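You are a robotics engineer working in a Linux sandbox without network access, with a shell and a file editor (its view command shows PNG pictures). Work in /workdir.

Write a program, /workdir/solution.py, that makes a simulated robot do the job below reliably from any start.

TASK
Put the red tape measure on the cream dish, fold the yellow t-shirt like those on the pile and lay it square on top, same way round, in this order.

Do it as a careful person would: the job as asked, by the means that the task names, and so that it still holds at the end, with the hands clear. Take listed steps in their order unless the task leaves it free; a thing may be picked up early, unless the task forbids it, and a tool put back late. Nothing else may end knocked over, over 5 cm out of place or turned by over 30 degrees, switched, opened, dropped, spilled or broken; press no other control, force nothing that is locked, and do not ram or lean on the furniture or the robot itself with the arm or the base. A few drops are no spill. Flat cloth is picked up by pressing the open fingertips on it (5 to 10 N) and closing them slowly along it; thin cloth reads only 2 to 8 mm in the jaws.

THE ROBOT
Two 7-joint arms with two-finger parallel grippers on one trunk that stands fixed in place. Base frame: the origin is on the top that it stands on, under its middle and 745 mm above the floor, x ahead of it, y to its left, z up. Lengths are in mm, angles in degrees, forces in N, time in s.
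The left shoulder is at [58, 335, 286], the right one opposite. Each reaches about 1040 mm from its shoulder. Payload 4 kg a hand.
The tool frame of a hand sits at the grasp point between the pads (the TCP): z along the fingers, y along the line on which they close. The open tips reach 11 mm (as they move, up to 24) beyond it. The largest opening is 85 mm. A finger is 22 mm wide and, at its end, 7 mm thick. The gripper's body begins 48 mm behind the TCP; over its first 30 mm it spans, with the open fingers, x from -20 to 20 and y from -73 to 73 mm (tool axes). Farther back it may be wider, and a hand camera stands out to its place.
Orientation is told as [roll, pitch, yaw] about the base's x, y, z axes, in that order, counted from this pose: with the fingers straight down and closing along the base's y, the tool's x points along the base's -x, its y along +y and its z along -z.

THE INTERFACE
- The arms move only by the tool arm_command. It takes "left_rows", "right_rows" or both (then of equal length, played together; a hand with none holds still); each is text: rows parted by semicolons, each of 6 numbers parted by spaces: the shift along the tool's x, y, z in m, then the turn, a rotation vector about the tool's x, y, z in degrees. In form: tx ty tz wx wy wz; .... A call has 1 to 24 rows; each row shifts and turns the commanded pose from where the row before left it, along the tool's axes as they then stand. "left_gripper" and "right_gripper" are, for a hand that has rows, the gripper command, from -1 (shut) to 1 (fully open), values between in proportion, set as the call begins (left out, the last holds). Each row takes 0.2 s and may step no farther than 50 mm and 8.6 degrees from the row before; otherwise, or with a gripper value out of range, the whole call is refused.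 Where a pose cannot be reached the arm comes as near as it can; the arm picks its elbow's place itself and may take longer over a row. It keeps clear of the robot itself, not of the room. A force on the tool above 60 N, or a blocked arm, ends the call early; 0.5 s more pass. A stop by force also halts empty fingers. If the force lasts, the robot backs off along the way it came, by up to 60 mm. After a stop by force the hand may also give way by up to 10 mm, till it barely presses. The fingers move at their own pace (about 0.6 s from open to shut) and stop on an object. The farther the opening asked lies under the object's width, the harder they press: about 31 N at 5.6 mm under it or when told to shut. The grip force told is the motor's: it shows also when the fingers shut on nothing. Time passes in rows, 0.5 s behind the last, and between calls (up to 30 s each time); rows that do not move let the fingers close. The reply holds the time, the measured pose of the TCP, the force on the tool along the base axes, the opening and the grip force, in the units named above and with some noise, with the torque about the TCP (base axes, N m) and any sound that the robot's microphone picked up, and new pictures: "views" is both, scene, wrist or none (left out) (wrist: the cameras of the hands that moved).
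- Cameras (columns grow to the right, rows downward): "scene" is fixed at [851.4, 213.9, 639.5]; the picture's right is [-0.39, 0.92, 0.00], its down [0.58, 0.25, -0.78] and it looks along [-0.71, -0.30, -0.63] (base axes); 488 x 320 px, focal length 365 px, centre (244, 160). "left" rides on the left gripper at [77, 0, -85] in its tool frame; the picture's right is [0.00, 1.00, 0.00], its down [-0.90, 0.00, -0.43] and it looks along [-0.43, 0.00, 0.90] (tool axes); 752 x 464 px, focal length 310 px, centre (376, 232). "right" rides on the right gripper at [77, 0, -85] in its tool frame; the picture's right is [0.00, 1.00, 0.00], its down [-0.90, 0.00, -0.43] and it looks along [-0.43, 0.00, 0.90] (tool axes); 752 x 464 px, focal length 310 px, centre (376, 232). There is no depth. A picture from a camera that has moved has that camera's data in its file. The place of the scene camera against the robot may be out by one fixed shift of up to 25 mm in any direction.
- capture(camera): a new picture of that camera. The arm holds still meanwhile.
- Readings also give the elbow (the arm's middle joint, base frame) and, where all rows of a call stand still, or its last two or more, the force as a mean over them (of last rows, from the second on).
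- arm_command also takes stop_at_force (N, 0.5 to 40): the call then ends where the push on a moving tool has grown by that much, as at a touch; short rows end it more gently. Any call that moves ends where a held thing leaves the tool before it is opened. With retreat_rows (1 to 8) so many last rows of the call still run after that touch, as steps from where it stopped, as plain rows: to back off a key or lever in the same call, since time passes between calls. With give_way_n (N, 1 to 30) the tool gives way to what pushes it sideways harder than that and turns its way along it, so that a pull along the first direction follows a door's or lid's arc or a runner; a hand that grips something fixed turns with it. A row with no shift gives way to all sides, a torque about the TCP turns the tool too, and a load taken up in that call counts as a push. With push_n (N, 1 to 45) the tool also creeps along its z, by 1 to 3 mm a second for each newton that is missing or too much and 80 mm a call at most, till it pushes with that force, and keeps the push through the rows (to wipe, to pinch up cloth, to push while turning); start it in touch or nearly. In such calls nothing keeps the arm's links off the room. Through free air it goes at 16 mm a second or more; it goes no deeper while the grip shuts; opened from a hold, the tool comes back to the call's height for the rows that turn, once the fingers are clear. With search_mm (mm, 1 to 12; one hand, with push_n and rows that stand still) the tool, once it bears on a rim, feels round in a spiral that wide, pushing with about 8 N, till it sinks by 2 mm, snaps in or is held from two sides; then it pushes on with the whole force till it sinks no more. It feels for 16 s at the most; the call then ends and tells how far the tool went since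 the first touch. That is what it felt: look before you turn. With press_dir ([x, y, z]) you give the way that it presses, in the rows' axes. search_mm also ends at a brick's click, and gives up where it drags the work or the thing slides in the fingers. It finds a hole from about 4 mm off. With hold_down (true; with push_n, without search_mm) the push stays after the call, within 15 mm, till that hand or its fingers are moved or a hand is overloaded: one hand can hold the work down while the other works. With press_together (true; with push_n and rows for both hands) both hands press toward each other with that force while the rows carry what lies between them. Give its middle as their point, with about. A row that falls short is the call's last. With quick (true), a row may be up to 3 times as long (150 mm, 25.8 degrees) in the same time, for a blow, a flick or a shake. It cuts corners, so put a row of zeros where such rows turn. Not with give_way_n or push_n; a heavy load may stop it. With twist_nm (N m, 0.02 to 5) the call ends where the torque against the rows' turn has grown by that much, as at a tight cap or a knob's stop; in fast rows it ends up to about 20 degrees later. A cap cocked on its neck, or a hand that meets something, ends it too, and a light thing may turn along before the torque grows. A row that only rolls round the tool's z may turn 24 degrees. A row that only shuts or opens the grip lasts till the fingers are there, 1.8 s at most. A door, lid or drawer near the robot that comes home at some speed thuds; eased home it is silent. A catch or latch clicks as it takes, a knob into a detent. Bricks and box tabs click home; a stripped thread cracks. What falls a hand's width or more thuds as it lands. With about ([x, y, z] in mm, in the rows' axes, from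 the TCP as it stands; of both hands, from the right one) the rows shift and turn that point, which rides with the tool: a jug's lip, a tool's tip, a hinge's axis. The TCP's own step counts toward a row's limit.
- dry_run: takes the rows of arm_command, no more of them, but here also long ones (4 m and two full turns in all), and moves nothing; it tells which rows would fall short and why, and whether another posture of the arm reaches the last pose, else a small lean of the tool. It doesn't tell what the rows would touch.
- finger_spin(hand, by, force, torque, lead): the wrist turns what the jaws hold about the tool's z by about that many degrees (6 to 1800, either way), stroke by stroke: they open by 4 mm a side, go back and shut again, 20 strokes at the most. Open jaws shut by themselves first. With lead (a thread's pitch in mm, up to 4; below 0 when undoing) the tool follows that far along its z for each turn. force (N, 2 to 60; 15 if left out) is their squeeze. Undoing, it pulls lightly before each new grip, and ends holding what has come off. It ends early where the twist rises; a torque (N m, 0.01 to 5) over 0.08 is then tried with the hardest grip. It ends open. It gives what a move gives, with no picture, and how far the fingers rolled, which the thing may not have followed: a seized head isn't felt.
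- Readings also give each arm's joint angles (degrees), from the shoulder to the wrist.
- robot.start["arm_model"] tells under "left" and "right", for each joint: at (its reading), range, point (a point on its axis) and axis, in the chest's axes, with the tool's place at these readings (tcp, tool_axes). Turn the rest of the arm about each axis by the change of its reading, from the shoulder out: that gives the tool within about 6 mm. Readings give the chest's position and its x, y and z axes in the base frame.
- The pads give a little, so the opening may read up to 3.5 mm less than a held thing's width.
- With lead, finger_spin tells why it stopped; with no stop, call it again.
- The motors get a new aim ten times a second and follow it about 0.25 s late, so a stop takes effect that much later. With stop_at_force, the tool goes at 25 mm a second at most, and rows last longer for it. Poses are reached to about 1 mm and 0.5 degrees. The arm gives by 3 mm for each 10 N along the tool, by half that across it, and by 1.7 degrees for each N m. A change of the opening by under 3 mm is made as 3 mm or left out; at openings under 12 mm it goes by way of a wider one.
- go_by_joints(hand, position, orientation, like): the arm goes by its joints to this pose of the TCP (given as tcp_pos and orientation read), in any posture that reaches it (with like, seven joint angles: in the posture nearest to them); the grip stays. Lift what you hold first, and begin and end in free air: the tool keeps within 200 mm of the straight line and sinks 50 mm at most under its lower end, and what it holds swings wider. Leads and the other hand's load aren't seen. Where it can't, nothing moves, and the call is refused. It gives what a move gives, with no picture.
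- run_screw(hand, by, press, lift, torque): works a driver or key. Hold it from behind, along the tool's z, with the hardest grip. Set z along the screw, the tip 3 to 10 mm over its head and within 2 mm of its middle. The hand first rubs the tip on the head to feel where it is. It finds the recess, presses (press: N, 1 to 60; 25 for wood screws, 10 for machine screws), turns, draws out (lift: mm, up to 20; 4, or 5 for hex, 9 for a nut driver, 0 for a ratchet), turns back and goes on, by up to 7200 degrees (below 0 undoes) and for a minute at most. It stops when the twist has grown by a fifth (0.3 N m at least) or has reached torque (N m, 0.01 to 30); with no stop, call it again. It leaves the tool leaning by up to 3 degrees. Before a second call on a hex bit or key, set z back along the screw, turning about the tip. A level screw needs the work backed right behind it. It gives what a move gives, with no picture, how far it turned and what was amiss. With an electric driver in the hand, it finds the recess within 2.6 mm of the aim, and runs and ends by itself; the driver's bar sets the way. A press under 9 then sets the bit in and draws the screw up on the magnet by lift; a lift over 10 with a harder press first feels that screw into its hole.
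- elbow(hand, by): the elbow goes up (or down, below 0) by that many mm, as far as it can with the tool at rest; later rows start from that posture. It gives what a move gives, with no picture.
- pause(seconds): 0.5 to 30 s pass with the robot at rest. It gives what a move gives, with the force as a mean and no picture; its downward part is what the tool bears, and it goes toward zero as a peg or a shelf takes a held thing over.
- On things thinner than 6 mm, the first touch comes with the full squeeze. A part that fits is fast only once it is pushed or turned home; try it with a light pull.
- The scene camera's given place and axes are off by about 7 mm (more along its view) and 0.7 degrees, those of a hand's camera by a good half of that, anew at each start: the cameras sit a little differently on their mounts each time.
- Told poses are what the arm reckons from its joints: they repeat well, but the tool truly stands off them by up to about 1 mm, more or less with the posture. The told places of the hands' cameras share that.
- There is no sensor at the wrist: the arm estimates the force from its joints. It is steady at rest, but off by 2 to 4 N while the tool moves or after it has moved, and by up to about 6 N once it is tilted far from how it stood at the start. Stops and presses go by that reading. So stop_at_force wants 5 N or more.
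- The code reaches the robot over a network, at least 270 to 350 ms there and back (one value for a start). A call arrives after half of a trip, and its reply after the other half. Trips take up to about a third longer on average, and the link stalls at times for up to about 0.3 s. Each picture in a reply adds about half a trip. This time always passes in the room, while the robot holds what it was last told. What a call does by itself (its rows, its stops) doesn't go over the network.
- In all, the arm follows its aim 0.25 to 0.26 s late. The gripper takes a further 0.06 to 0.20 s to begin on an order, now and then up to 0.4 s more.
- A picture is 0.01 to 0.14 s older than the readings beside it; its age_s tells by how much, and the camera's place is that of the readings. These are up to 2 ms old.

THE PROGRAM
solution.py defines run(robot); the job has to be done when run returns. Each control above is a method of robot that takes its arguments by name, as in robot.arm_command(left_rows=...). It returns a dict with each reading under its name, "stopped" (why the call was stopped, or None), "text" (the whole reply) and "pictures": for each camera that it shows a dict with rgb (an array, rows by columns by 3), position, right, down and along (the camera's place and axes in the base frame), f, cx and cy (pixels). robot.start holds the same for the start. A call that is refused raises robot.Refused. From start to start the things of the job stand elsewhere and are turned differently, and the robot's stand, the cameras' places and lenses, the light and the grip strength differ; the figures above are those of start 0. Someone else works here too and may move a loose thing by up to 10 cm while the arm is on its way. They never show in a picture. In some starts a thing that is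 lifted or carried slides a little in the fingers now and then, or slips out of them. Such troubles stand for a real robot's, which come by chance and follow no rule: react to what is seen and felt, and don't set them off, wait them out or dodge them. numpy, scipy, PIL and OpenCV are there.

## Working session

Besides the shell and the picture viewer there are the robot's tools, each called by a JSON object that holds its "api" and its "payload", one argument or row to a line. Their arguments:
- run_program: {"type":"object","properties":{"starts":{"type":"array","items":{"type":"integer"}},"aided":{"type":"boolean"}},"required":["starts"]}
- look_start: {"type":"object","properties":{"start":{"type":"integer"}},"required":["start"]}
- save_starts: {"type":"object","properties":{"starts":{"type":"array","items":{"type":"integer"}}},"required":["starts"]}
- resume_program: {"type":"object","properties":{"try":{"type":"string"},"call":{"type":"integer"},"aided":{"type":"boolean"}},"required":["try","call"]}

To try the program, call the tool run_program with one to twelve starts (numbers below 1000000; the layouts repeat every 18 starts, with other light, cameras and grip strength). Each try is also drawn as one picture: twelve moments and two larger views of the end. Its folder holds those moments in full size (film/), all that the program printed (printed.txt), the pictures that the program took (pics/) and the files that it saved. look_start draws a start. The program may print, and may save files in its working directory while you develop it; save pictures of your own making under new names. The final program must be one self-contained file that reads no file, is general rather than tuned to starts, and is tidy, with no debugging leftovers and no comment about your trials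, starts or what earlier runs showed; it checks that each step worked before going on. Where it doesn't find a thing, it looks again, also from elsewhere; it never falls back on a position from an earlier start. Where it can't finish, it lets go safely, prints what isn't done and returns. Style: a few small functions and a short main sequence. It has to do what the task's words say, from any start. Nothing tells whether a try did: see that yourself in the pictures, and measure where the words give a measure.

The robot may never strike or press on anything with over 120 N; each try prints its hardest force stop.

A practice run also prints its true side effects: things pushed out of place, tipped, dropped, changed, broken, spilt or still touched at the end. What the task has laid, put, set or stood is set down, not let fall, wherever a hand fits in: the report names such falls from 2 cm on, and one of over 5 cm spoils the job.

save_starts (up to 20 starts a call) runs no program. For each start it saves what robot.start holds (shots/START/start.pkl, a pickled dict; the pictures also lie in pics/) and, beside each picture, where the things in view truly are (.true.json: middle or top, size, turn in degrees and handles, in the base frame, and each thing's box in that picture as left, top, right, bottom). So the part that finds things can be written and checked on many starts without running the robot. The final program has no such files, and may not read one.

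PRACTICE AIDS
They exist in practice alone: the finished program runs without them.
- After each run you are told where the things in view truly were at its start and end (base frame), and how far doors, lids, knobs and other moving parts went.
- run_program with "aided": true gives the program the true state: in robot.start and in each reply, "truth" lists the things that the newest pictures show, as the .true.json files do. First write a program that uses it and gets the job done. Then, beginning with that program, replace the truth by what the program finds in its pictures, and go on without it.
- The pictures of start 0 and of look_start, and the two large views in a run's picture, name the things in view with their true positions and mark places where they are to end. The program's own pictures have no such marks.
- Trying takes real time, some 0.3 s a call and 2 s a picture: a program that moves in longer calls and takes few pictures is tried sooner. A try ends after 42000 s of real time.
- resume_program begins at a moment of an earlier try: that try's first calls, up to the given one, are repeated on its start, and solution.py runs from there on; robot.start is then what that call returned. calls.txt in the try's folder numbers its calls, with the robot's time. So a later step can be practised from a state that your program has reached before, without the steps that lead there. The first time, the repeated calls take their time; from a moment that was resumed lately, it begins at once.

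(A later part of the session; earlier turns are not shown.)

```bash
cd /workdir && cat dev/parts/a_geometry.py dev/parts/b_vision.py
```

```text
"""Put the tape measure on the dish, then fold the t-shirt and lay it on the pile.

Lengths are in mm and angles in degrees. A garment's frame is (x, y, heading): its origin lies
midway between the collar's tips, its own y runs from there to the hem, along the heading.
"""
from itertools import product

import cv2
import numpy as np
from numpy.linalg import norm
from scipy.fft import dctn, idctn
from scipy.ndimage import map_coordinates
from scipy.spatial import cKDTree
from scipy.spatial.transform import Rotation

HANDS = ("left", "right")
SIDE = {"left": 1, "right": -1}
OTHER = {"left": "right", "right": "left"}
SHOULDER = {"left": np.array([58.0, 335.0, 286.0]), "right": np.array([58.0, -335.0, 286.0])}
UPPER_ARM, FOREARM, WRIST_TO_TIPS, TCP_TO_TIPS = 420.8, 314.4, 334.0, 24.0
FINGERS_DOWN = np.diag([-1.0, 1.0, -1.0])
FEET = [((0, 0), 45), ((60, 333), 60), ((60, -333), 60)]  # where the robot stands on the table

HALF_WIDTH, FOLDED_LENGTH, PILE_HEIGHT = 90, 216, 55
DISH_RADIUS, DISH_HEIGHT, TAPE_RADIUS, TAPE_HEIGHT = 56, 23, 26, 20
HEM_HALF, LENGTH = 157, 425
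CUFF = np.array([243.0, 112.0])
NECK = [(0, 12), (50, 0), (62, 15)]
OPEN_SIDE = NECK + [(128, 45), CUFF, (197, 183), (HEM_HALF, 173), (HEM_HALF, LENGTH)]
FOLDED_SIDE = NECK + [(HALF_WIDTH, 28), (HALF_WIDTH, LENGTH)]
PACKET_SIDE = NECK + [(HALF_WIDTH, 28), (HALF_WIDTH, FOLDED_LENGTH)]


class Setback(Exception):
    """A step did not work; the program looks again and goes on from what it finds."""


# ---------------------------------------------------------------- plane geometry

def vec(angle):
    return np.stack([np.cos(np.radians(angle)), np.sin(np.radians(angle))], -1)


def heading(v):
    return np.degrees(np.arctan2(v[..., 1], v[..., 0]))


def unit(v):
    return v / (norm(v, axis=-1, keepdims=True) + 1e-9)


def wrap(angle, period=360):
    return (angle + period / 2) % period - period / 2


def place(frame, points):
    """Points of a frame, in base coordinates."""
    points, turn = np.asarray(points, float), frame[..., 2]
    return frame[..., :2] + points[..., :1] * vec(turn - 90) + points[..., 1:] * vec(turn)


def local(frame, points):
    return (points - frame[:2]) @ np.array([vec(frame[2] - 90), vec(frame[2])]).T


def resample(polygon, step):
    ring = np.vstack([polygon, polygon[:1]])
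    run_length = np.r_[0, np.cumsum(norm(np.diff(ring, axis=0), axis=1))]
    at = np.arange(0, run_length[-1], step)
    return np.stack([np.interp(at, run_length, ring[:, i]) for i in range(2)], 1)


def garment(plus_side, minus_side):
    return np.vstack([plus_side, np.array(minus_side[:0:-1]) * [-1.0, 1.0]])


def area(polygon):
    return cv2.contourArea(polygon.astype(np.float32))


def centroid(polygon):
    moments = cv2.moments(polygon.astype(np.float32))
    return np.array([moments["m10"], moments["m01"]]) / moments["m00"]


def depth_in(polygon, point):
    return cv2.pointPolygonTest(polygon.astype(np.float32), (float(point[0]), float(point[1])), True)


def fit(outline, shape, headings):
    """The frame that lays the shape best on the outline, and the share of both that then agrees."""
    seen, model = resample(outline, 5), resample(shape, 2)
    tree, fits = cKDTree(model), []
    for start in headings:
        frame = np.array([0.0, 0.0, start])
        frame[:2] = centroid(outline) - place(frame, centroid(shape))
        for scale in np.geomspace(60, 10, 50):
            gap, nearest = tree.query(local(frame, seen))
            weight = 1 / (1 + (gap / scale) ** 2) ** 2
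            weight /= weight.sum()
            middle, pairs = weight @ seen, model[nearest]
            spread = (pairs - weight @ pairs).T @ ((seen - middle) * weight[:, None])
            frame[2] = 90 + np.degrees(np.arctan2(spread[0, 1] - spread[1, 0], np.trace(spread)))
            frame[:2] += middle - place(frame, weight @ pairs)
        back_gap = cKDTree(seen).query(place(frame, model))[0]
        fits.append((frame, min(np.mean(gap < 16), np.mean(back_gap < 16)) - gap.mean() / 1000))
    return max(fits, key=lambda found: found[1])


# ---------------------------------------------------------------- pictures

def disc(radius):
    return cv2.getStructuringElement(cv2.MORPH_ELLIPSE, (2 * radius + 1, 2 * radius + 1))


def unshaded(image):
    """The image rebuilt from its sharp edges alone, which takes soft shadows out."""
    across, down = np.diff(image, axis=1, append=image[:, -1:]), np.diff(image, axis=0, append=image[-1:])
    sharp = cv2.dilate((np.hypot(across, down) > 0.06).astype(np.uint8), disc(1))
    source = np.diff(across * sharp, axis=1, prepend=0) + np.diff(down * sharp, axis=0, prepend=0)
    rows, columns = (2 * np.cos(np.pi * np.arange(n) / n) - 2 for n in image.shape)
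    laplace = rows[:, None] + columns
    laplace[0, 0] = 1
    return idctn(dctn(source) / laplace)


class View:
    """A picture from a hand's camera, with heights counted from the table."""

    def __init__(self, picture, table):
        self.eye = np.array(picture["position"]) - [0, 0, table.z]
        self.axes = np.array([picture["right"], picture["down"], picture["along"]])
        self.focal, self.centre = picture["f"], np.array([picture["cx"], picture["cy"]]) - 0.5
        self.rgb = picture["rgb"]
        red, green, blue = cv2.split(np.log(cv2.GaussianBlur(self.rgb.astype(np.float32), (0, 0), 1.3) + 3))
        self.redness, self.yellowness = red - green, green - blue
        self.lightness, self.cloth = unshaded(green), unshaded(2 * green - blue)
        self.ground = self.at_height(np.dstack(np.indices(red.shape)[::-1]), 0)
        self.clear = np.zeros(red.shape, bool)  # all but the picture's rim and the open fingers
        self.clear[2:275, 2:-2] = self.clear[2:420, 290:462] = True
        self.table = table

    def at_height(self, pixels, height):
        rays = (pixels - self.centre) / self.focal @ self.axes[:2] + self.axes[2]
        return self.eye[:2] + rays[..., :2] * (height - self.eye[2]) / np.minimum(rays[..., 2:], -0.01)

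    def pixels(self, points, height=0):
        ahead = (points - self.eye[:2]) @ self.axes[:, :2].T + (height - self.eye[2]) * self.axes[:, 2]
        return self.centre + self.focal * ahead[..., :2] / np.maximum(ahead[..., 2:], 1)

    def slant(self, point):
        return norm(point - self.eye[:2]) / self.eye[2]

    def blobs(self, mask, height, least_area):
        """For each patch of the mask: its outline at that height, its pixels, and whether all of it shows."""
        mask = cv2.morphologyEx(mask.astype(np.uint8), cv2.MORPH_OPEN, disc(1))
        for contour in cv2.findContours(mask, cv2.RETR_EXTERNAL, cv2.CHAIN_APPROX_NONE)[0]:
            outline = self.at_height(contour[:, 0], height)
            if area(outline) > least_area:
                inside = cv2.drawContours(np.zeros_like(mask), [contour], 0, 1, -1) > 0
                yield outline, inside, self.clear[inside].all()

    def above_table(self, image, on_table):
        """The image less its commonest value on the table, which is that of the bare wood."""
        values = np.sort(image[on_table & self.clear][::20])
        third = max(1, len(values) // 4)
        lower = values[:int(len(values) * 0.6) + 2]
        start = np.argmin(lower[third:] - lower[:-third])
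        return image - values[start + third // 2]

    def cloths(self, height=3):
        """The yellow garments on the table, as blobs."""
        on_table = self.table.margin(self.ground) > 2
        level = self.above_table(self.cloth, on_table)
        for _, inside, _ in self.blobs(on_table & (level > 0.5) & (self.yellowness > 0.55), height, 6000):
            around = cv2.dilate(inside.astype(np.uint8), disc(3)) > 0
            ring = (cv2.dilate(inside.astype(np.uint8), disc(14)) > 0) & ~around & on_table
            cut = (np.median(level[inside]) + np.median(level[ring])) / 2
            yellow = self.yellowness > 0.6 * np.median(self.yellowness[inside])
            yield from self.blobs(around & on_table & yellow & (level > min(cut, 0.7)), height, 6000)

    def rounds(self, mask, radius, height):
        """The middles of the round things of that size in the mask."""
        for outline, _, whole in self.blobs(mask, height, radius ** 2 / 2):
            hull = cv2.convexHull(outline.astype(np.float32))[:, 0].astype(float)
            away = unit(centroid(hull) - self.eye[:2])
            frame = np.array([0, 0, heading(away)])
            low, high = local(frame, hull).min(0), local(frame, hull).max(0)
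            width, length = (high - low) / (2 * radius)
            roundness = area(hull) / np.prod(high - low)
            if whole and 0.8 < width < 1.2 and 0.8 < length < 1.5 and 0.7 < roundness < 0.88:
                yield place(frame, ((low[0] + high[0]) / 2, high[1] - radius * min(width, length)))

    def tapes(self):
        on_table = self.table.margin(self.ground) > 0
        red = self.above_table(self.redness, on_table) > 0.4
        return self.rounds(on_table & (cv2.morphologyEx(red.astype(np.uint8), cv2.MORPH_CLOSE, disc(5)) > 0), TAPE_RADIUS, TAPE_HEIGHT - 3)

    def dishes(self):
        on_table = self.table.margin(self.ground) > 0
        pale = (self.above_table(self.lightness, on_table) > 0.4) & (self.yellowness < 0.55)
        return self.rounds(on_table & pale, DISH_RADIUS, DISH_HEIGHT - 1)


class Table:
    """The top's height in the base frame, and its edges as outward normals and distances."""

    def __init__(self):
        self.z, self.normals, self.distances = -4.0, vec(np.arange(0, 360, 90)), np.full(4, 1200.0)

    def margin(self, points):
        return (self.distances - points @ self.normals.T).min(-1)

    def find_edges(self, views):
        """An edge is a straight step in colour that two views put in the same place."""
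        cell = 4.0
        grid = np.dstack(np.mgrid[-500:1100:cell, -1000:1000:cell])
        steps = np.array([colour_steps(view, grid) for view in views])
        marked = (np.abs(steps) > 0.2).sum(0) >= 2
        points, steps = grid[marked], steps[:, marked]
        best = (0, self.normals, self.distances)
        for angle in np.arange(0, 90, 0.5):
            normals, distances, total = vec(angle + np.arange(0, 360, 90)), [], 0
            for normal in normals:
                agree = np.clip(4 * (steps / complex(*normal) ** 2).real - 3 * np.abs(steps), 0, 1)
                least = max(normal @ middle + radius for middle, radius in FEET) - 10
                edges = np.arange(least, least + 900, cell)
                length = cell * np.histogram(points @ normal, edges, weights=np.sort(agree, 0)[-2])[0]
                length = np.convolve(length, [0.25, 0.5, 0.25], "same")
                first = np.argmax(length > max(120, length.max() / 2))
                peak = first + np.argmax(length[first:first + 4])
                distances.append(edges[peak] + cell / 2 if length[peak] > 120 else 1200.0)
                total += length[peak]
            best = max(best, (total, normals, np.array(distances)), key=lambda found: found[0])
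        _, self.normals, self.distances = best


def colour_steps(view, grid):
    """For each cell of the table's plane: the strength (to 1) and doubled direction of a step in colour."""
    red, green, blue = cv2.split(np.log(cv2.blur(cv2.medianBlur(view.rgb, 7).astype(np.float32), (3, 3)) + 6))
    pixels = view.pixels(grid).astype(np.float32)
    seen = cv2.erode(cv2.remap(view.clear.astype(np.uint8), pixels, None, cv2.INTER_NEAREST), disc(3))
    step = 0
    for channel in (green, 2 * (red - green), green - blue):
        flat = cv2.GaussianBlur(cv2.remap(channel, pixels, None, cv2.INTER_LINEAR), (0, 0), 0.8)
        along_x, along_y = np.gradient(flat)
        step = step + (along_x + 1j * along_y) ** 2
    return seen * np.clip(np.abs(step) ** 0.5 / 0.03 - 1, 0, 1) * np.exp(1j * np.angle(step))
```

```bash
cd /workdir && cat dev/base.py && cat dev/geo.py dev/tile.py dev/crop.py dev/t3.py && cat solution.py
```

```text
import time, pickle, os
import numpy as np, cv2
from scipy.spatial.transform import Rotation as Rot

DOWN = np.diag([-1.0, 1.0, -1.0])
HANDS = ("left", "right")
SH = {"left": np.array([58., 335.]), "right": np.array([58., -335.])}
SIDE = {"left": 1, "right": -1}
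def other(h): return "left" if h == "right" else "right"
def unit(v): v = np.asarray(v, float); return v / (np.linalg.norm(v) + 1e-9)
def ang(v): return float(np.degrees(np.arctan2(v[1], v[0])))
def vec(a): return np.array([np.cos(np.radians(a)), np.sin(np.radians(a))])
def perp(v): return np.array([-v[1], v[0]])
def wrap(a, period=360): return (a + period / 2) % period - period / 2
def P(xy, z, yaw, lean=(0, 0)):
    """lean: horizontal vector (degrees) toward which the fingers point"""
    return np.array([xy[0], xy[1], z, yaw, lean[0], lean[1]], float)
def axes(q):
    return (Rot.from_rotvec([q[5], -q[4], 0], degrees=True) * Rot.from_euler("z", q[3], degrees=True)).as_matrix() @ DOWN
def yaw_for(h, xy, yaw, period=360, pref=165):
    mid = ang(np.asarray(xy[:2]) - SH[h]) + SIDE[h] * pref
    return mid + wrap(yaw - mid, period)

class Bot:
    def __init__(s, robot):
        s.r = robot; s.last = robot.start; s.cmd = {}
        s.cmd = {h: s.pose(h) for h in HANDS}
        s.n = 0; s.t0 = time.time(); s.truth = {}; s.note(robot.start)
    def note(s, r):
        new = {}
        for t in r.get("truth") or []:
            if t["name"] not in new or t["centre"][2] > new[t["name"]]["centre"][2]: new[t["name"]] = t
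        s.truth.update(new)
    @property
    def own(s): return np.array(s.truth["yellow t-shirt"]["own_corners"] + [s.truth["yellow t-shirt"]["neck"]])
    def pose(s, h):
        p = np.array(s.last[h + "_tcp_pos"], float)
        R = Rot.from_euler("xyz", s.last[h + "_orientation"], degrees=True)
        z = R.apply([0, 0, -1]); lean = unit(z[:2]) * np.degrees(np.arccos(np.clip(-z[2], -1, 1)))
        yaw = ang((Rot.from_rotvec([lean[1], -lean[0], 0], degrees=True).inv() * R).apply([1, 0, 0]))
        near = s.cmd[h][3] if h in s.cmd else ang(p[:2] - SH[h]) + SIDE[h] * (170 - s.last[h + "_joint angles"][6])
        return P(p, p[2], near + wrap(yaw - near), lean)
    def log(s, tag="", hands=HANDS):
        l = s.last
        print(f"[{time.time()-s.t0:5.0f} {l['time_s']:6.1f}] {tag}", *(f"{h[0]}: {np.round(s.pose(h)).astype(int).tolist()} z={l[h+'_tcp_pos'][2]} F={l[h+'_wrist_force']} w={l[h+'_gripper_width']}" for h in hands), (l["stopped"] or "")[:90], *(t for t in l["text"].split("\n") if "reach" in t or "sound" in t or "heard" in t), flush=True)
    def rows(s, paths, step=45, turn=8.3, hold=0):
        poses = {h: [s.cmd[h]] for h in paths}
        for i in range(max(len(p) for p in paths.values())):
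            seg = {h: (poses[h][-1], p[min(i, len(p) - 1)] - poses[h][-1]) for h, p in paths.items()}
            n = max(max(1, int(np.ceil(np.linalg.norm(d[:3]) / step)), int(np.ceil((abs(d[3]) ** 2 + d[4] ** 2 + d[5] ** 2 + abs(d[3]) * np.linalg.norm(d[4:])) ** .5 / turn))) for _, d in seg.values())
            for h, (q, d) in seg.items(): poses[h] += [q + d * k / n for k in range(1, n + 1)]
        rows = {}
        for h, ps in poses.items():
            ps += [ps[-1]] * hold
            rows[h] = [" ".join(f"{v:.6f}" for v in (*(axes(a).T @ (b - a)[:3] / 1000), *Rot.from_matrix(axes(a).T @ axes(b)).as_rotvec(degrees=True))) for a, b in zip(ps, ps[1:])]
        return rows
    def dry(s, **kw):
        rows = s.rows({h: np.atleast_2d(kw[h]) for h in HANDS if h in kw}, 150, 40)
        t = s.r.dry_run(**{h + "_rows": ";".join(r) for h, r in rows.items()})["text"]
        return t
    def go(s, step=45, turn=8.3, grip={}, hold=0, **kw):
        paths = {h: np.atleast_2d(kw.pop(h)) for h in HANDS if h in kw}
        for h in grip: paths.setdefault(h, np.atleast_2d(s.cmd[h]))
        rows = s.rows(paths, step, turn, hold)
        n = len(next(iter(rows.values())))
        for i in range(0, n, 24):
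            a = {h + "_rows": ";".join(r[i:i + 24]) for h, r in rows.items()}
            if i == 0: a.update({h + "_gripper": g / 42.5 - 1 for h, g in grip.items()})
            s.last = s.r.arm_command(**a, **kw); s.note(s.last)
            if s.last["stopped"]: break
        for h in paths:
            s.cmd[h] = paths[h][-1].copy()
            if s.last["stopped"] or "push_n" in kw or np.linalg.norm((s.pose(h) - s.cmd[h])[:3]) > 6 or f"{h} hand out of reach" in s.last["text"]: s.cmd[h] = s.pose(h)
        s.log("go", list(paths))
        return s.last
    def up(s, h, dz): return s.cmd[h] + [0, 0, dz, 0, 0, 0]
    def pic(s, cam, name):
        r = s.r.capture(camera=cam); s.note(r)
        p = dict(r["pictures"][cam]); p["truth"] = dict(s.truth); p["state"] = {k: v for k, v in s.last.items() if k not in ("pictures", "text", "arm_model", "truth")}
        s.n += 1
        pickle.dump(p, open(f"p{s.n:02d}_{name}_{cam[0]}.pkl", "wb"))
        t = s.truth.get("yellow t-shirt")
        if t: print(f"    pic {s.n} {name}", s.own.astype(int).tolist(), t["lies_open"], t["top_z"])
        return p

def quiet():
    import sys
    sys.stdout = open("log.txt", "a", buffering=1)
    return int(os.getcwd().split("start")[-1].split("_")[0])
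def swivel(b, h):
    S = np.array([*SH[h], 286.]); q = b.pose(h); W = q[:3] - 310 * axes(q)[:, 2]; E = np.array(b.last[h + "_elbow"])
    a = unit(W - S); u = unit([0, 0, 1] - a * a[2]); v = np.cross(u, a)
    return np.degrees(np.arctan2((E - S) @ v, (E - S) @ u)) * SIDE[h]

U, V = vec(40), vec(130)
def T(u, v): return u * U + (v - 451) * V
def invT(p): return np.round([np.dot(p[:2], U), np.dot(p[:2], V) + 451, *p[2:3]]).astype(int).tolist()
def pinch(b, tz, w=50, above=110, push=7, **pts):
    """pts: hand=(xy, closing direction[, lean])"""
    q = {h: P(a[0], tz + 28, yaw_for(h, a[0], a[1] + 90, 180), *a[2:]) for h, a in pts.items()}
    b.go(**{h: [v + [0, 0, above, 0, 0, 0], v] for h, v in q.items()}, grip={h: w for h in q})
    b.go(**{h: b.cmd[h] for h in q}, hold=2, push_n=push)
    b.go(grip={h: 0 for h in q}, hold=3, push_n=push)

def lean_for(h, xy, z=25):
    r = np.asarray(xy[:2]) - SH[h]; d = np.linalg.norm(r)
    for a in sorted(np.arange(-50, 62, 2), key=abs):
        wr, wz = d - 310 * np.sin(np.radians(a)), z + 310 * np.cos(np.radians(a)) - 286
        D = np.hypot(wr, wz)
        if not 256 < D < 715 or wr < 150: continue
        el = np.degrees(np.arctan2(wz, wr) - np.arccos((314.4**2 + D**2 - 420.8**2) / (2 * 314.4 * D)))
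        if el + 90 - a < 112: return a * r / d
    return 0 * r
def Q(h, xy, z, yaw, period=360):
    return P(xy, z, yaw_for(h, xy, yaw, period), lean_for(h, xy, z))
def pinch(b, tz, w=50, above=90, push=7, **pts):
    """pts: hand=(xy, closing direction)"""
    q = {h: Q(h, a[0], tz + 27, a[1] + 90, 180) for h, a in pts.items()}
    b.go(**{h: [v + [0, 0, above, 0, 0, 0], v] for h, v in q.items()}, grip={h: w for h in q})
    b.go(**{h: b.cmd[h] for h in q}, hold=2, push_n=push)
    b.go(grip={h: 0 for h in q}, hold=3, push_n=push)
def tape_away(b, tz):
    t = np.array(b.truth['red tape measure']['centre']); d = np.array(b.truth['cream dish']['centre']); y = b.truth['red tape measure']['yaw']
    b.go(left=[Q('left', t, 120, y, 180), Q('left', t, tz + 26, y, 180)]); b.go(grip={'left': 40}, hold=2)
    y = b.cmd['left'][3]
    b.go(left=[b.up('left', 80), P(d, 110, y), P(d, tz + 33, y)]); b.go(grip={'left': 70}, hold=1); b.go(left=b.up('left', 150), grip={'left': 85})
def pair(b, m, u, half, z, turn=True):
    out = {}
    for h in HANDS:
        xy = m + SIDE[h] * half * u
        out[h] = P(xy, z, b.cmd[h][3], lean_for(h, xy, z))
        if turn: out[h][3] = yaw_for(h, xy, ang(u), 180)
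    return out
def stretch(b, m, u, half0, half1, z, turn=True):
    b.go(**{h: [b.up(h, max(0, min(150, z - b.cmd[h][2]))), q] for h, q in pair(b, m, u, half0, z, turn).items()})
    b.go(**pair(b, m, u, half1, z, False), step=5, stop_at_force=5)
    half = np.linalg.norm((b.cmd['left'] - b.cmd['right'])[:2]) / 2
    print('half', half)
    return half - 4
def lay(b, m, u, d, half, hang, tz, drag=90, step=35):
    """end with hands' middle at m, moving along d"""
    path = [pair(b, m - d * s, u, half, tz + z, False) for s, z in ((hang + drag, hang + 50), (hang - 10, hang - 50), (40, 45), (0, 30))]
    b.go(**{h: [p[h] for p in path] for h in HANDS}, step=step)
def release(b, hands=HANDS, w=45, dz=100):
    b.go(grip={h: w for h in hands}, hold=1)
    b.go(**{h: b.up(h, dz) for h in hands})
def look(b, h, c, name, z=380, yaw=None, back=90):
    yaw = yaw_for(h, c, ang(SH[h] - c) if yaw is None else yaw)
    xy = c - back * vec(yaw)
    b.go(**{h: P(xy, z, yaw, lean_for(h, xy, z))}, grip={h: 85})
    return b.pic(h, name)
def park(b, h): b.go(**{h: P((330, SIDE[h] * 400), 350, SIDE[h] * 170)})
from geo import project, unproject, L
def outline(p, z, near):
    im = cv2.GaussianBlur(p['rgb'].astype(np.float32), (0, 0), 1); Y = np.minimum(im[..., 0], im[..., 1]) - im[..., 2]
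    u, v = project(p, [*near[:2], z])[0].astype(int)
    m = (Y > .5 * np.percentile(Y[max(0, v - 40):v + 40, u - 40:u + 40], 80)).astype(np.uint8)
    cs = cv2.findContours(m, cv2.RETR_EXTERNAL, cv2.CHAIN_APPROX_NONE)[0]
    c = max(cs, key=lambda c: cv2.pointPolygonTest(c, (int(u), int(v)), True))
    return unproject(p, c[:, 0] + .5, z)[:, :2]
def rim(o, a, d):
    """last outline point along the ray from a in direction d"""
    k = np.abs((o - a) @ perp(d)) < 3
    return a + d * ((o[k] - a) @ d).max()

from scipy.spatial import cKDTree
def disc(r): return cv2.getStructuringElement(cv2.MORPH_ELLIPSE, (2 * r + 1, 2 * r + 1))
def outline(p, z, near, on_table=lambda X: X @ V + 451 > 0):
    rgb = cv2.GaussianBlur(p['rgb'].astype(np.float32), (0, 0), 1.0) + 3
    r, g, bl = rgb.transpose(2, 0, 1); Y = np.minimum(r, g) - bl
    X = unproject(p, np.dstack(np.meshgrid(np.arange(Y.shape[1]), np.arange(Y.shape[0]))) + .5, z)[..., :2]
    ok = on_table(X); close = ok & (np.linalg.norm(X - near[:2], axis=2) < 200)
    sat = Y / g
    level = np.percentile((Y * (sat > .35))[close], 93)
    sure = cv2.erode(((Y > .66 * level) & (sat > .35) & ok).astype(np.uint8), disc(2))
    ref = np.median(sat[(sure > 0) & close])
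    far = cv2.distanceTransform(1 - sure, cv2.DIST_L2, 3) > 35
    off = cv2.erode((far | (sat < .7 * ref) | ~ok).astype(np.uint8), disc(1))
    m = cv2.watershed(np.clip(np.log(rgb / 8) * 70, 0, 255).astype(np.uint8), (sure + 2 * off).astype(np.int32)) == 1
    m = cv2.morphologyEx(m.astype(np.uint8), cv2.MORPH_OPEN, disc(2))
    cs = [unproject(p, c[:, 0] + .5, z)[:, :2].astype(np.float32) for c in cv2.findContours(m, cv2.RETR_EXTERNAL, cv2.CHAIN_APPROX_NONE)[0]]
    cs = [c for c in cs if cv2.contourArea(c) > 5000]
    return max(cs, key=lambda c: cv2.pointPolygonTest(c, tuple(map(float, near[:2])), True)).astype(float)
def resample(c, step=3):
    c = np.vstack([c, c[:1]]); s = np.r_[0, np.cumsum(np.linalg.norm(np.diff(c, axis=0), axis=1))]
    t = np.arange(0, s[-1], step)
    return np.stack([np.interp(t, s, c[:, i]) for i in range(2)], 1)
HALF = np.array([(0, 12), (50, 0), (62, 15), (128, 45), (243, 112), (197, 183), (158, 173), (157, 425)], float)
SHIRT = np.vstack([HALF, HALF[:0:-1] * [-1, 1]])
def place(fr, pts): return fr[:2] + np.asarray(pts, float) @ np.array([vec(fr[2] - 90), vec(fr[2])])
def local(fr, pts): return (np.asarray(pts)[..., :2] - fr[:2]) @ np.array([vec(fr[2] - 90), vec(fr[2])]).T
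def fit(o, shape, angles):
    o = resample(o); m = resample(shape, 2); tree = cKDTree(m); best = None
    for a in angles:
        fr = np.array([0, 0, a], float); fr[:2] = o.mean(0) - place(fr, m.mean(0))
        for s in np.geomspace(40, 5, 40):
            l = local(fr, o); d, i = tree.query(l); w = 1 / (1 + (d / s) ** 2) ** 2; w /= w.sum()
            ca, cb = w @ m[i], w @ o; H = (m[i] - ca).T @ ((o - cb) * w[:, None])
            fr[2] = 90 + np.degrees(np.arctan2(H[0, 1] - H[1, 0], H[0, 0] + H[1, 1])); fr[:2] += cb - place(fr, ca)
        sc = (d < 10).mean()
        if best is None or sc > best[1]: best = fr, sc
    return best
from scipy.fft import dctn, idctn
def unshaded(f):
    gx, gy = np.diff(f, axis=1, append=f[:, -1:]), np.diff(f, axis=0, append=f[-1:])
    k = cv2.dilate((np.hypot(gx, gy) > .06).astype(np.uint8), disc(1))
    div = np.diff(gx * k, axis=1, prepend=0) + np.diff(gy * k, axis=0, prepend=0); h, w = f.shape
    den = 2 * np.cos(np.pi * np.arange(h) / h)[:, None] + 2 * np.cos(np.pi * np.arange(w) / w) - 4; den[0, 0] = 1
    return idctn(dctn(div) / den)
def outline(p, z, near, on_table=lambda X: X @ V + 451 > 0):
    l = np.log(cv2.GaussianBlur(p['rgb'].astype(np.float32), (0, 0), 1.3) + 3)
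    sat = l[..., 1] - l[..., 2]; a = unshaded(l[..., 1] + sat)
    X = unproject(p, np.dstack(np.meshgrid(np.arange(a.shape[1]), np.arange(a.shape[0]))) + .5, z)[..., :2]
    ok = on_table(X); dist = np.linalg.norm(X - near[:2], axis=2)
    m = ok & (a > np.percentile(a[:280][(ok & (dist < 450))[:280]], 25) + .55)
    for i in range(2):
        m = cv2.morphologyEx(m.astype(np.uint8), cv2.MORPH_OPEN, disc(2))
        cs = [(c, unproject(p, c[:, 0] + .5, z)[:, :2].astype(np.float32)) for c in cv2.findContours(m, cv2.RETR_EXTERNAL, cv2.CHAIN_APPROX_NONE)[0]]
        c, o = max((c for c in cs if cv2.contourArea(c[1]) > 8000), key=lambda c: cv2.pointPolygonTest(c[1], tuple(map(float, near[:2])), True))
        m = cv2.drawContours(np.zeros_like(m), [c], 0, 1, -1); d = cv2.distanceTransform(1 - m, cv2.DIST_L2, 3)
        m = ok & (a > (np.median(a[d == 0]) + np.median(a[ok & (d > 6) & (d < 25)])) / 2) & (sat > .6 * np.median(sat[d == 0]))
    return o.astype(float)
def nip(b, tz, pts, w=28, push=6, top=0):
    q = {h: Q(h, a[0], tz + 31 + top, a[1] + 90, 180) if len(a) < 3 else Q(h, a[0], tz + 31 + top, a[2]) for h, a in pts.items()}
    b.go(**{h: [v + [0, 0, dz, 0, 0, 0] for dz in (90, 25, 8, 0)] for h, v in q.items()}, grip={h: w for h in q})
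    b.go(**{h: b.cmd[h] for h in q}, hold=3, push_n=push)
    b.go(grip={h: 0 for h in q}, hold=3, push_n=push)
def fold_over(b, tz, ex, rs, top=12, short=12, high=.6):
    path = {}
    for h, r in rs.items():
        c = b.cmd[h][:2] - r * ex - 4 * ex
        pts = [(c + r * np.cos(t) * ex + short * ex * t / np.pi, tz + 27 + high * r * np.sin(t) + top * min(1, t)) for t in np.linspace(0, np.pi, 13)[1:]]
        path[h] = [P(xy, z, b.cmd[h][3], lean_for(h, xy, z)) for xy, z in pts]
    b.go(**path)
def leave(b, hands, d):
    b.go(grip={h: 25 for h in hands}, hold=1)
    b.go(**{h: [b.cmd[h] + [*(15 * d), 8, 0, 0, 0], b.cmd[h] + [*(25 * d), 100, 0, 0, 0]] for h in hands})
SIDE_IN = np.array([(0, 12), (50, 0), (62, 15), (90, 28), (90, 425)], float)
ONE = np.vstack([SIDE_IN, HALF[:0:-1] * [-1, 1]]); STRIP = np.vstack([SIDE_IN, SIDE_IN[:0:-1] * [-1, 1]])
_H = np.array([(0, 12), (50, 0), (62, 15), (90, 28), (90, 216)], float); FOLDED = np.vstack([_H, _H[:0:-1] * [-1, 1]])
import numpy as np, cv2, pickle, json
def project(p, P):
    d = np.asarray(P, float) - p['position']
    z = d @ p['along']
    return np.stack([p['cx'] + p['f'] * (d @ p['right']) / z, p['cy'] + p['f'] * (d @ p['down']) / z], -1), z
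def unproject(p, uv, z):
    uv = np.asarray(uv, float)
    r = p['along'] + ((uv[..., :1] - p['cx']) * p['right'] + (uv[..., 1:] - p['cy']) * p['down']) / p['f']
    return p['position'] + r * ((z - p['position'][2]) / r[..., 2:])
def ortho(p, z, x0, x1, y0, y1, res):
    X, Y = np.meshgrid(np.arange(x0, x1, res), np.arange(y0, y1, res), indexing='ij')
    uv, d = project(p, np.stack([X, Y, np.full_like(X, z, dtype=float)], -1))
    uv[d < 10] = -10
    uv = uv.astype(np.float32) - 0.5
    im = cv2.remap(p['rgb'], uv[..., 0], uv[..., 1], cv2.INTER_LINEAR)
    h, w = p['rgb'].shape[:2]
    return im, (uv[..., 0] >= 0) & (uv[..., 0] <= w - 1) & (uv[..., 1] >= 0) & (uv[..., 1] <= h - 1)
def truth(s):
    seen = {}
    for k in ('scene', 'right', 'left'):
        for t in json.load(open(f'/workdir/shots/{s}/pics/000_{k}.true.json'))['things']:
            if t['name'] not in seen or t['centre'][2] > seen[t['name']]['centre'][2]: seen[t['name']] = t
    return seen
def L(f): return pickle.load(open(f, 'rb'))
import sys, cv2, numpy as np, pickle
# tile.py out cols scale files...
out, cols, sc = sys.argv[1], int(sys.argv[2]), float(sys.argv[3])
ims=[]
for f in sys.argv[4:]:
    im = pickle.load(open(f,'rb'))['rgb'][...,::-1] if f.endswith('.pkl') else cv2.imread(f)
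    ims.append((f,im))
H=max(i.shape[0] for _,i in ims); W=max(i.shape[1] for _,i in ims)
H,W=int(H*sc),int(W*sc)
T=[]
for f,im in ims:
    k=min(H/im.shape[0],W/im.shape[1]); im=cv2.resize(im,None,fx=k,fy=k,interpolation=cv2.INTER_AREA if k<1 else cv2.INTER_CUBIC)[:H,:W]
    t=np.zeros((H,W,3),np.uint8); t[:im.shape[0],:im.shape[1]]=im
    p=f.split('/'); cv2.putText(t,(p[1][:3]+' ' if p[0]=='runs' else '')+p[-1][:-4],(4,14),0,0.45,(0,255,0),1); T.append(t)
while len(T)%cols: T.append(np.zeros_like(T[0]))
cv2.imwrite(out,np.vstack([np.hstack(T[i:i+cols]) for i in range(0,len(T),cols)]))
import sys, cv2, numpy as np, pickle
# crop.py cols scale x0,x1,y0,y1 files
cols, sc, (x0,x1,y0,y1) = int(sys.argv[1]), float(sys.argv[2]), eval(sys.argv[3]); T=[]
for f in sys.argv[4:]:
    im = pickle.load(open(f,'rb'))['rgb'][...,::-1] if f.endswith('.pkl') else cv2.imread(f)
    im = cv2.resize(cv2.resize(im,(752,464))[y0:y1,x0:x1],None,fx=sc,fy=sc,interpolation=cv2.INTER_AREA if sc<1 else cv2.INTER_CUBIC)
    p=f.split('/'); cv2.putText(im,p[1].split('start')[-1]+' '+p[-1][:-4],(3,12),0,0.4,(0,255,0),1); T.append(im)
while len(T)%cols: T.append(T[0]*0)
cv2.imwrite('/workdir/dev/v.png',np.vstack([np.hstack(T[i:i+cols]) for i in range(0,len(T),cols)]))
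import sys, glob, time; sys.path.insert(0,'/workdir/dev')
from sol import *
from geo import L, truth
import layouts
I=[]
for s in (0,1,3,4,5,6,7,10,11,13,15,17):
    t0=time.time(); tb=Table(); ps=[L(f) for f in sorted(glob.glob(f'/workdir/runs/008_start{s}/p*sv*'))]; vs=[View(p,tb) for p in ps]; tb.find_edges(vs); tr=ps[-1]['truth']
    print(s,'%.1fs'%(time.time()-t0),np.round(heading(tb.normals)),tb.distances.round(),*(['ref %.0f %.0f'%(heading(layouts.edge(s)[1]),layouts.edge(s)[2])] if s<17 else []), tr['cream dish']['foot_top_z'][0])
    print('   tape',*[np.round(c-tr['red tape measure']['centre'][:2]).astype(int) for v in vs for c in v.tapes()],' dish',*[np.round(c-tr['cream dish']['centre'][:2]).astype(int) for v in vs for c in v.dishes()])
    row=[]
    for v in vs:
        im=v.rgb[...,::-1].copy(); m=tb.margin(v.ground); im[abs(m)<2]=(0,255,0)
        for o,_,whole in v.cloths(): cv2.polylines(im,[v.pixels(o,3).astype(np.int32)],True,(255,100,0) if whole else (255,0,255),3)
        row.append(cv2.resize(im,None,fx=.27,fy=.27,interpolation=cv2.INTER_AREA))
    I.append(np.hstack(row))
cv2.imwrite('/workdir/dev/v.png',np.vstack(I))
import sys; sys.path.insert(0, '/workdir/dev')
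from base import *
def run(robot):
    sys.stdout = open("log.txt", "a", buffering=1); b = Bot(robot); tz = -3
    pc = np.array([732., 282]); pf = np.array([672.3, 374.1, -61.6])
    side = P(pc - 200 * vec(28), 70, 208, 10 * vec(28))
    b.go(left=[P(pc - 200 * vec(40), 200, 208), side]); b.pic('left', 'side')
    for x, y in ((-55, 168), (10, 168), (70, 168), (-55, 100), (65, 100)):
        q = Q('left', place(pf, (-x, y)), 100, 118)
        b.go(left=[P(b.cmd['left'], 160, b.cmd['left'][3], b.cmd['left'][4:]), Q('left', q, 160, 118), q], grip={'left': 30})
        b.go(left=b.cmd['left'], hold=8, push_n=10)
        b.go(left=Q('left', q, 160, 118)); b.pic('left', 'pat')
    look(b, 'left', pc, 'pile', z=260, yaw=120, back=20)
    b.go(left=[P(pc - 200 * vec(40), 200, 208), side]); b.pic('left', 'side')
    print(b.truth['yellow t-shirt'])
```

View /workdir/start0/pics/000_scene.png

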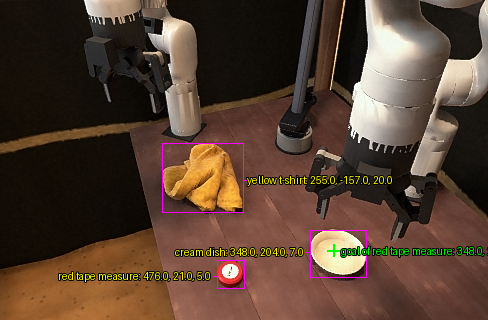

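```bash
cd /workdir && ls runs && ls runs/007_start78 && cat runs/007_start78/solution.py && cat runs/012_start78/solution.py runs/019_start78/solution.py runs/021_start78/solution.py; cat dev/layouts.py dev/ov.py
```

```text
002_start0
003_start0
004_start16
004_start17
004_start8
005_start14
005_start32
005_start50
005_start68
006_start24
006_start42
006_start6
006_start60
007_start24
007_start42
007_start6
007_start60
007_start78
007_start96
008_start0
008_start1
008_start10
008_start11
008_start13
008_start15
008_start17
008_start3
008_start4
008_start5
008_start6
008_start7
009_start78
010_start78
011_start78
012_start78
013_start78
014_start78
015_start78
016_start78
017_start78
018_start78
019_start78
020_start78
021_start78
022_start78
calls.txt
film
film.png
log.txt
p01_tail_l.pkl
p02_taut_s.pkl
p03_laid_l.pkl
p04_taut_s.pkl
p05_laid_l.pkl
p06_taut_s.pkl
p07_laid_l.pkl
pics
printed.txt
solution.py
import sys; sys.path.insert(0, '/workdir/dev')
from base import *
def run(robot):
    s = quiet(); b = Bot(robot); k = s // 18
    tz = b.truth['cream dish']['foot_top_z'][0]
    tape_away(b, tz)
    ctr = lambda: np.array(b.truth['yellow t-shirt']['centre'][:2])
    o = b.own[:, :2]; d = unit(o[3] - ctr())
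    pinch(b, tz, right=(o[3] + 22 * d, ang(d)))
    M = T(240, 320)
    def corner(i, close=None, inset=12):
        o = b.own[i, :2]; d = unit(ctr() - o)
        return (o + inset * d, ang(d) if close is None else close)
    yaw = [-150, -150, -60, -240, -300, -100][k]
    b.go(right=[b.up('right', 100), P(T(130, 215), 495, b.cmd['right'][3])])
    b.go(right=P(T(130, 215), 495, yaw), turn=23)
    path = [(T(400, 215), 480), (T(330, 215), 420), (T(20, 215), 200)]
    b.go(right=[P(xy, z, yaw, lean_for('right', xy, z)) for xy, z in path])
    look(b, 'left', T(280, 215), 'tail', z=280, yaw=220)
    side = k in (3, 5) and b.own[0, 2] < tz + 12
    pinch(b, tz, left=corner(0 if side else 1 if k < 2 else 1 + int(b.own[2, :2] @ U > b.own[1, :2] @ U), inset=5))
    half = stretch(b, T(240, 100), U, 110 if side else 190, 260, 380)
    b.pic('scene', 'taut')
    lay(b, M, U, V, half, 300, tz)
    release(b, ['left']); look(b, 'left', T(260, 200), 'laid', yaw=220)
    if not side:
        pinch(b, tz, left=corner(2, None if k != 1 else 40))
        half = stretch(b, T(240, 100), U, 190, 260, 380)
        b.pic('scene', 'taut')
        lay(b, M, U, V, half, 290, tz)
        release(b)
    else: release(b, ['right'])
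    park(b, 'right'); look(b, 'left', T(240, 220), 'laid', yaw=130)
    pinch(b, tz, **dict(zip(('right', 'left'), sorted([corner(0, 130, 18), corner(1, 130, 18)], key=lambda a: a[0] @ U))))
    half = stretch(b, T(240, 100), U, 100, 170, 420)
    b.pic('scene', 'taut')
    lay(b, T(240, 400), U, V, half, 350, tz)
    release(b); park(b, 'right'); look(b, 'left', T(240, 220), 'laid', yaw=130)
import sys; sys.path.insert(0, '/workdir/dev')
from base import *
def run(robot):
    sys.stdout = open("log.txt", "a", buffering=1); b = Bot(robot); tz = -3
    b.truth.update(L('/workdir/runs/007_start78/p07_laid_l.pkl')['truth'])
    C = T(340, 230)
    def see(shape):
        park(b, 'right'); o = outline(look(b, 'left', C, 'fold', yaw=130), tz + 3, C)
        fr, sc = fit(o, shape, [130]); print(invT(fr[:2]), fr[2], sc); return o, fr
    o = outline(b.pic('left', 'fold'), tz + 3, C); fr, _ = fit(o, ONE, [130])
    bite, w, X = 23, 32, 86
    ex = -vec(fr[2] - 90)
    e = {'left': rim(o, place(fr, (0, 365)), ex), 'right': o[np.argmax(o @ ex)] + 4 * vec(fr[2])}
    nip(b, tz, {h: (e[h] + (w / 2 - bite) * ex, ang(ex), fr[2] + (180 if h == 'left' else 0)) for h in HANDS}, w)
    fold_over(b, tz, ex, {h: abs(local(fr, e[h])[0]) - bite - X for h in HANDS}, top=12, short=4)
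    leave(b, HANDS, -ex)
    o, fr = see(STRIP); ex = -vec(fr[2])
    e = rim(o, place(fr, (0, 100)), ex); park(b, 'left')
    nip(b, tz, {'right': (e - 25 * ex, ang(ex))}, 64)
    b.pic('right', 'nip')
    fold_over(b, tz, ex, {'right': 216 - 12 - 45}, top=25, short=15, high=.75)
    b.pic('scene', 'over')
    leave(b, ['right'], -ex); C = T(330, 300)
    see(STRIP)
import sys; sys.path.insert(0, '/workdir/dev')
from base import *
def nip2(b, tz, q, w, push=7, above=(90, 25, 8, 0)):
    b.go(**{h: [v + [0, 0, dz, 0, 0, 0] for dz in above] for h, v in q.items()}, grip={h: w for h in q})
    b.go(**{h: b.cmd[h] for h in q}, hold=3, push_n=push)
    b.pic('right', 'down')
    b.go(grip={h: 0 for h in q}, hold=3, push_n=push)
    b.pic('right', 'shut')
    assert min(b.last[h + '_gripper_width'] for h in q) > .5
def run(robot):
    try: run2(robot)
    except AssertionError: print('missed')
def run2(robot):
    sys.stdout = open("log.txt", "a", buffering=1); b = Bot(robot); tz = -3
    b.truth.update(L('/workdir/runs/007_start78/p07_laid_l.pkl')['truth'])
    C = T(340, 230); G = 77
    def two(m, a, z, g=G, tilt=0):
        out = {}
        for h in HANDS:
            xy = m + SIDE[h] * g * vec(a); lean = -SIDE[h] * vec(a) * (0 if z < tz + 40 else 3) - tilt * vec(a + 90)
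            if np.linalg.norm(xy - SH[h]) > 500: lean = lean + lean_for(h, xy - 5.2 * lean, z)
            out[h] = P(xy, z, yaw_for(h, xy, a + 180), lean)
        return out
    def along(path, **kw): b.go(**{h: [p[h] for p in path] for h in HANDS}, **kw)
    fr = np.array([*T(354, 43), 132.4]); ex = vec(fr[2]); a = fr[2] - 90; length, mid = 418.4, -16
    pc = np.array([732., 282]); pf = np.array([672.3, 374.1, -61.6])
    bite, w = 30, 40
    nip2(b, tz, two(place(fr, (mid, length - bite + w / 2 + 2)), a, tz + 34, tilt=5), w)
    F = (length + 15) / 2; r = length - bite - F
    along([two(place(fr, (mid * (1 - t / np.pi), F + 12 + (r + 3) * np.cos(t))), a, tz + 28 + .75 * r * np.sin(t) + 12 * min(1, t), tilt=4) for t in np.linspace(0, np.pi, 17)[1:]])
    b.pic('right', 'over')
    b.go(grip={h: 25 for h in HANDS}, hold=1)
    along([two(place(fr, (0, y)), a, tz + z) for y, z in ((30, 42), (0, 45), (0, 130))])
    b.go(right=P(place(fr, (-250, 50)), 150, b.cmd['right'][3]))
    C = place(fr, (0, 110)); o = outline(look(b, 'left', place(fr, (0, 50)), 'half', z=220, yaw=a + 180, back=-10), tz + 8, C)
    fr, sc = fit(o, FOLDED, [fr[2]]); print('fit', invT(fr[:2]), fr[2], sc); a = fr[2] - 90; ex = vec(fr[2])
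    e = [local(fr, rim(o, place(fr, (k * 76, 100)), -ex))[1] for k in (1, -1)]; print('edges', e)
    fr[:2] += ex * (np.mean(e) - 21); w = 48
    nip2(b, tz, two(place(fr, (0, 58 - w / 2 - 3)), a, tz + 36, tilt=-8), w)
    r = F - 55; top = tz + 59 + 27
    along([two(place(fr, (0, 32 + r * .7 * (1 - np.cos(t)))), a, tz + 28 + (r + 20) * np.sin(t)) for t in np.linspace(0, np.pi / 2, 10)[1:]])
    b.pic('scene', 'hang')
    m0, m1, a1 = place(fr, (0, 32 + r * .7)), place(pf, (0, 216)), pf[2] + 90
    along([two(m0 + (m1 - m0) * k, a + (a1 - a) * k, top + r + 20) for k in np.linspace(0, 1, 8)], step=30)
    b.pic('left', 'hang')
    along([two(place(pf, (0, 216 - (216 - 45) * np.sin(t))), a1, top + 8 + r * np.cos(t) ** 1.3, tilt=20 * np.sin(t)) for t in np.linspace(0, np.pi / 2 - 1e-6, 16)])
    b.pic('right', 'laid')
    b.go(grip={h: 25 for h in HANDS}, hold=1)
    along([two(place(pf, (0, 45 - d)), a1, top + z, tilt=20) for d, z in ((20, 10), (50, 14), (60, 100))])
    b.go(right=P((400, -200), 300, -170))
    look(b, 'left', pc, 'pile', z=260, yaw=120, back=20)
    b.go(left=P(pc - 200 * vec(60), 110, 60, 25 * vec(60))); b.pic('left', 'side')
import sys; sys.path.insert(0, '/workdir/dev')
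from base import *
def nip2(b, tz, q, w, push=7, above=(90, 25, 8, 0)):
    b.go(**{h: [v + [0, 0, dz, 0, 0, 0] for dz in above] for h, v in q.items()}, grip={h: w for h in q})
    b.go(**{h: b.cmd[h] for h in q}, hold=3, push_n=push)
    b.pic('right', 'down')
    b.go(grip={h: 0 for h in q}, hold=3, push_n=push)
    b.pic('right', 'shut')
    assert min(b.last[h + '_gripper_width'] for h in q) > .5
def run(robot):
    try: run2(robot)
    except AssertionError: print('missed')
def run2(robot):
    sys.stdout = open("log.txt", "a", buffering=1); b = Bot(robot); tz = -3
    b.truth.update(L('/workdir/runs/007_start78/p07_laid_l.pkl')['truth'])
    C = T(340, 230); G = 77
    def two(m, a, z, g=G, tilt=0):
        out = {}
        for h in HANDS:
            xy = m + SIDE[h] * g * vec(a); lean = -SIDE[h] * vec(a) * (0 if z < tz + 40 else 3) - tilt * vec(a + 90)
            if np.linalg.norm(xy - SH[h]) > 500: lean = lean + lean_for(h, xy - 5.2 * lean, z)
            out[h] = P(xy, z, yaw_for(h, xy, a + 180), lean)
        return out
    def along(path, **kw): b.go(**{h: [p[h] for p in path] for h in HANDS}, **kw)
    fr = np.array([*T(354, 43), 132.4]); ex = vec(fr[2]); a = fr[2] - 90; length, mid = 418.4, -16
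    pc = np.array([732., 282]); pf = np.array([672.3, 374.1, -61.6])
    C = place(fr, (0, 110)); o = outline(b.pic('left', 'half'), tz + 8, C); F = 216
    fr, sc = fit(o, FOLDED, [fr[2]]); print('fit', invT(fr[:2]), fr[2], sc); a = fr[2] - 90; ex = vec(fr[2])
    w = 62; Y = 62
    along([two(place(fr, (0, Y - w / 2 - 3)), a, tz + 33 + dz, tilt=-6) for dz in (90, 25, 8, 0)], grip={h: w for h in HANDS})
    b.go(**{h: b.cmd[h] for h in HANDS}, hold=3, push_n=8)
    b.pic('right', 'down')
    for w1, dt in ((44, 2), (26, 4), (0, 3)):
        b.go(**{h: b.cmd[h] + [*(ex * ((w - w1) / 2 - dt * .4)), 0, 0, *(ex * dt)] for h in HANDS}, grip={h: w1 for h in HANDS}, hold=1, push_n=8); w = w1
        b.pic('right', 'shut')
    assert min(b.last[h + '_gripper_width'] for h in HANDS) > .5
    r = F - Y; top = tz + 59 + 27
    along([two(place(fr, (0, Y + r * .7 * (1 - np.cos(t)))), a, tz + 28 + (r + 20) * np.sin(t)) for t in np.linspace(0, np.pi / 2, 10)[1:]])
    b.pic('scene', 'hang')
    m0, m1, a1 = place(fr, (0, Y + r * .7)), place(pf, (0, 216)), pf[2] + 90
    along([two(m0 + (m1 - m0) * k, a + (a1 - a) * k, top + r + 20) for k in np.linspace(0, 1, 8)], step=30)
    b.pic('left', 'hang')
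    along([two(place(pf, (0, 216 - (216 - Y + 8) * np.sin(t))), a1, top + 8 + r * np.cos(t) ** 1.3, tilt=20 * np.sin(t)) for t in np.linspace(0, np.pi / 2 - 1e-6, 16)])
    b.pic('right', 'laid')
    b.go(grip={h: 25 for h in HANDS}, hold=1)
    along([two(place(pf, (0, Y - 8 - d)), a1, top + z, tilt=20) for d, z in ((20, 10), (50, 14), (60, 100))])
    b.go(right=P((400, -200), 300, -170))
    look(b, 'left', pc, 'pile', z=260, yaw=120, back=20)
    b.go(left=P(pc - 200 * vec(60), 110, 60, 25 * vec(60))); b.pic('left', 'side')
import sys; sys.path.insert(0,'/workdir/dev')
from geo import *
E={0:('right',142,0,355,225),1:('right',147,0,395,250),2:('right',150,0,345,210),3:('left',68,0,340,240),4:('right',0,25,330,255),5:('left',0,25,335,250),6:('right',0,25,335,315),7:('right',63,60,520,62),8:('right',70,0,325,220),9:('right',85,0,430,280),10:('right',63,109,520,110),11:('right',152,0,520,312),12:('right',105,0,430,280),13:('right',48,0,370,235),14:('right',58,0,350,240),15:('right',72,0,350,265),16:('right',88,0,360,268)}
def edge(s):
    k,a,b,c,d=E[s]; p=L(f'/workdir/shots/{s}/start.pkl')['pictures'][k]; z=truth(s)['cream dish']['foot_top_z'][0]
    P=unproject(p,np.array([[a,b],[c,d]])*[752/520,464/320],z)[:,:2]
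    u=P[1]-P[0]; u/=np.linalg.norm(u); n=np.array([u[1],-u[0]])
    return u,n,P[0]@n
if __name__=='__main__':
    T=[]
    for s in E:
        u,n,d=edge(s); t=truth(s); f=lambda P:np.round([np.dot(P[:2],u),d-np.dot(P[:2],n)]).astype(int).tolist()
        pile=t.get('folded yellow t-shirt',{'centre':[230,520],'corners':[[130,430],[330,430],[330,610],[130,610]]})
        print(s,'edge ang %.0f d %.0f'%(np.degrees(np.arctan2(u[1],u[0])),d),'R',f([60,-330]),'pole',f([0,0]),'L',f([60,330]),'heap',f(t['yellow t-shirt']['centre']),'dish',f(t['cream dish']['centre']),'pile',f(pile['centre']))
        im=np.full((200,320,3),255,np.uint8); g=lambda P:(int((f(P)[0]+350)/4),int(190-f(P)[1]/4))
        cv2.line(im,(0,190),(320,190),(0,0,0)); cv2.rectangle(im,(0,0),(319,199),(200,200,200))
        for c,r,col in (([0,0],45,(0,0,0)),([60,330],60,(99,99,99)),([60,-330],60,(99,99,99)),(t['cream dish']['centre'],56,(255,150,0)),(t['yellow t-shirt']['centre'],110,(200,240,240))): cv2.circle(im,g(c),r//4,col,-1)
        cv2.fillPoly(im,[np.array([g(c) for c in pile['corners']])],(0,200,255)); cv2.putText(im,str(s),(5,20),0,0.6,(0,0,255),2)
        cv2.rectangle(im,(75,190),(75+120,190-95),(0,160,0))
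        T.append(im)
    T+=[im*0]*3
    cv2.imwrite('/workdir/dev/v.png',np.vstack([np.hstack(T[i:i+5]) for i in range(0,20,5)]))
# ov.py run pattern [res]: ortho views in layout-6 table frame, one row per start, truth corners marked
import sys, glob, re; sys.path.insert(0,'/workdir/dev')
from geo import *
from base import U,V,T
def view(p,res=2.0,box=(-100,560,-60,480),dz=2,marks=True):
    z=p['truth']['cream dish']['foot_top_z'][0]+dz
    u,v=np.meshgrid(np.arange(box[0],box[1],res),np.arange(box[3],box[2],-res))
    X=u[...,None]*U+(v[...,None]-451)*V
    uv,d=project(p,np.dstack([X,np.full(u.shape,z)])); uv[d<10]=-9; uv=uv.astype(np.float32)-.5
    im=cv2.remap(p['rgb'],uv[...,0],uv[...,1],cv2.INTER_CUBIC)
    t=p['truth'].get('yellow t-shirt')
    if t and marks:
        for i,c in enumerate(t['own_corners']+[t['neck']]):
            c=unproject(p,project(p,c)[0],z)[:2]
            q=(int((c@U-box[0])/res),int((box[3]-c@V-451)/res))
            cv2.circle(im,q,2,(0,80,255),-1); cv2.putText(im,str(i),(q[0]+3,q[1]-3),0,0.4,(0,255,255),1)
    return im
if __name__=='__main__':
    res=float(sys.argv[3]) if len(sys.argv)>3 else 2.0
    box=eval(sys.argv[4]) if len(sys.argv)>4 else (-100,560,-60,480)
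    R=[]
    for d in sorted(glob.glob(f'/workdir/runs/{sys.argv[1]}*'),key=lambda d:[int(x) for x in re.findall(r'\d+',d)]):
        I=[]
        for f in sorted(glob.glob(d+'/'+sys.argv[2])):
            im=view(L(f),res,box); cv2.putText(im,d.split('/')[-1]+' '+f.split('/')[-1][:-4],(3,12),0,0.4,(0,255,0),1); I.append(im)
        if I: R.append(np.hstack(I))
    W=max(r.shape[1] for r in R); R=[np.pad(r,((0,0),(0,W-r.shape[1]),(0,0))) for r in R]
    n=max(1,1700//W)
    while len(R)%n and len(R)>n: R.append(R[0]*0)
    cv2.imwrite('/workdir/dev/v.png',np.vstack([np.hstack(R[i:i+n]) for i in range(0,len(R),n)])[...,::-1])
```

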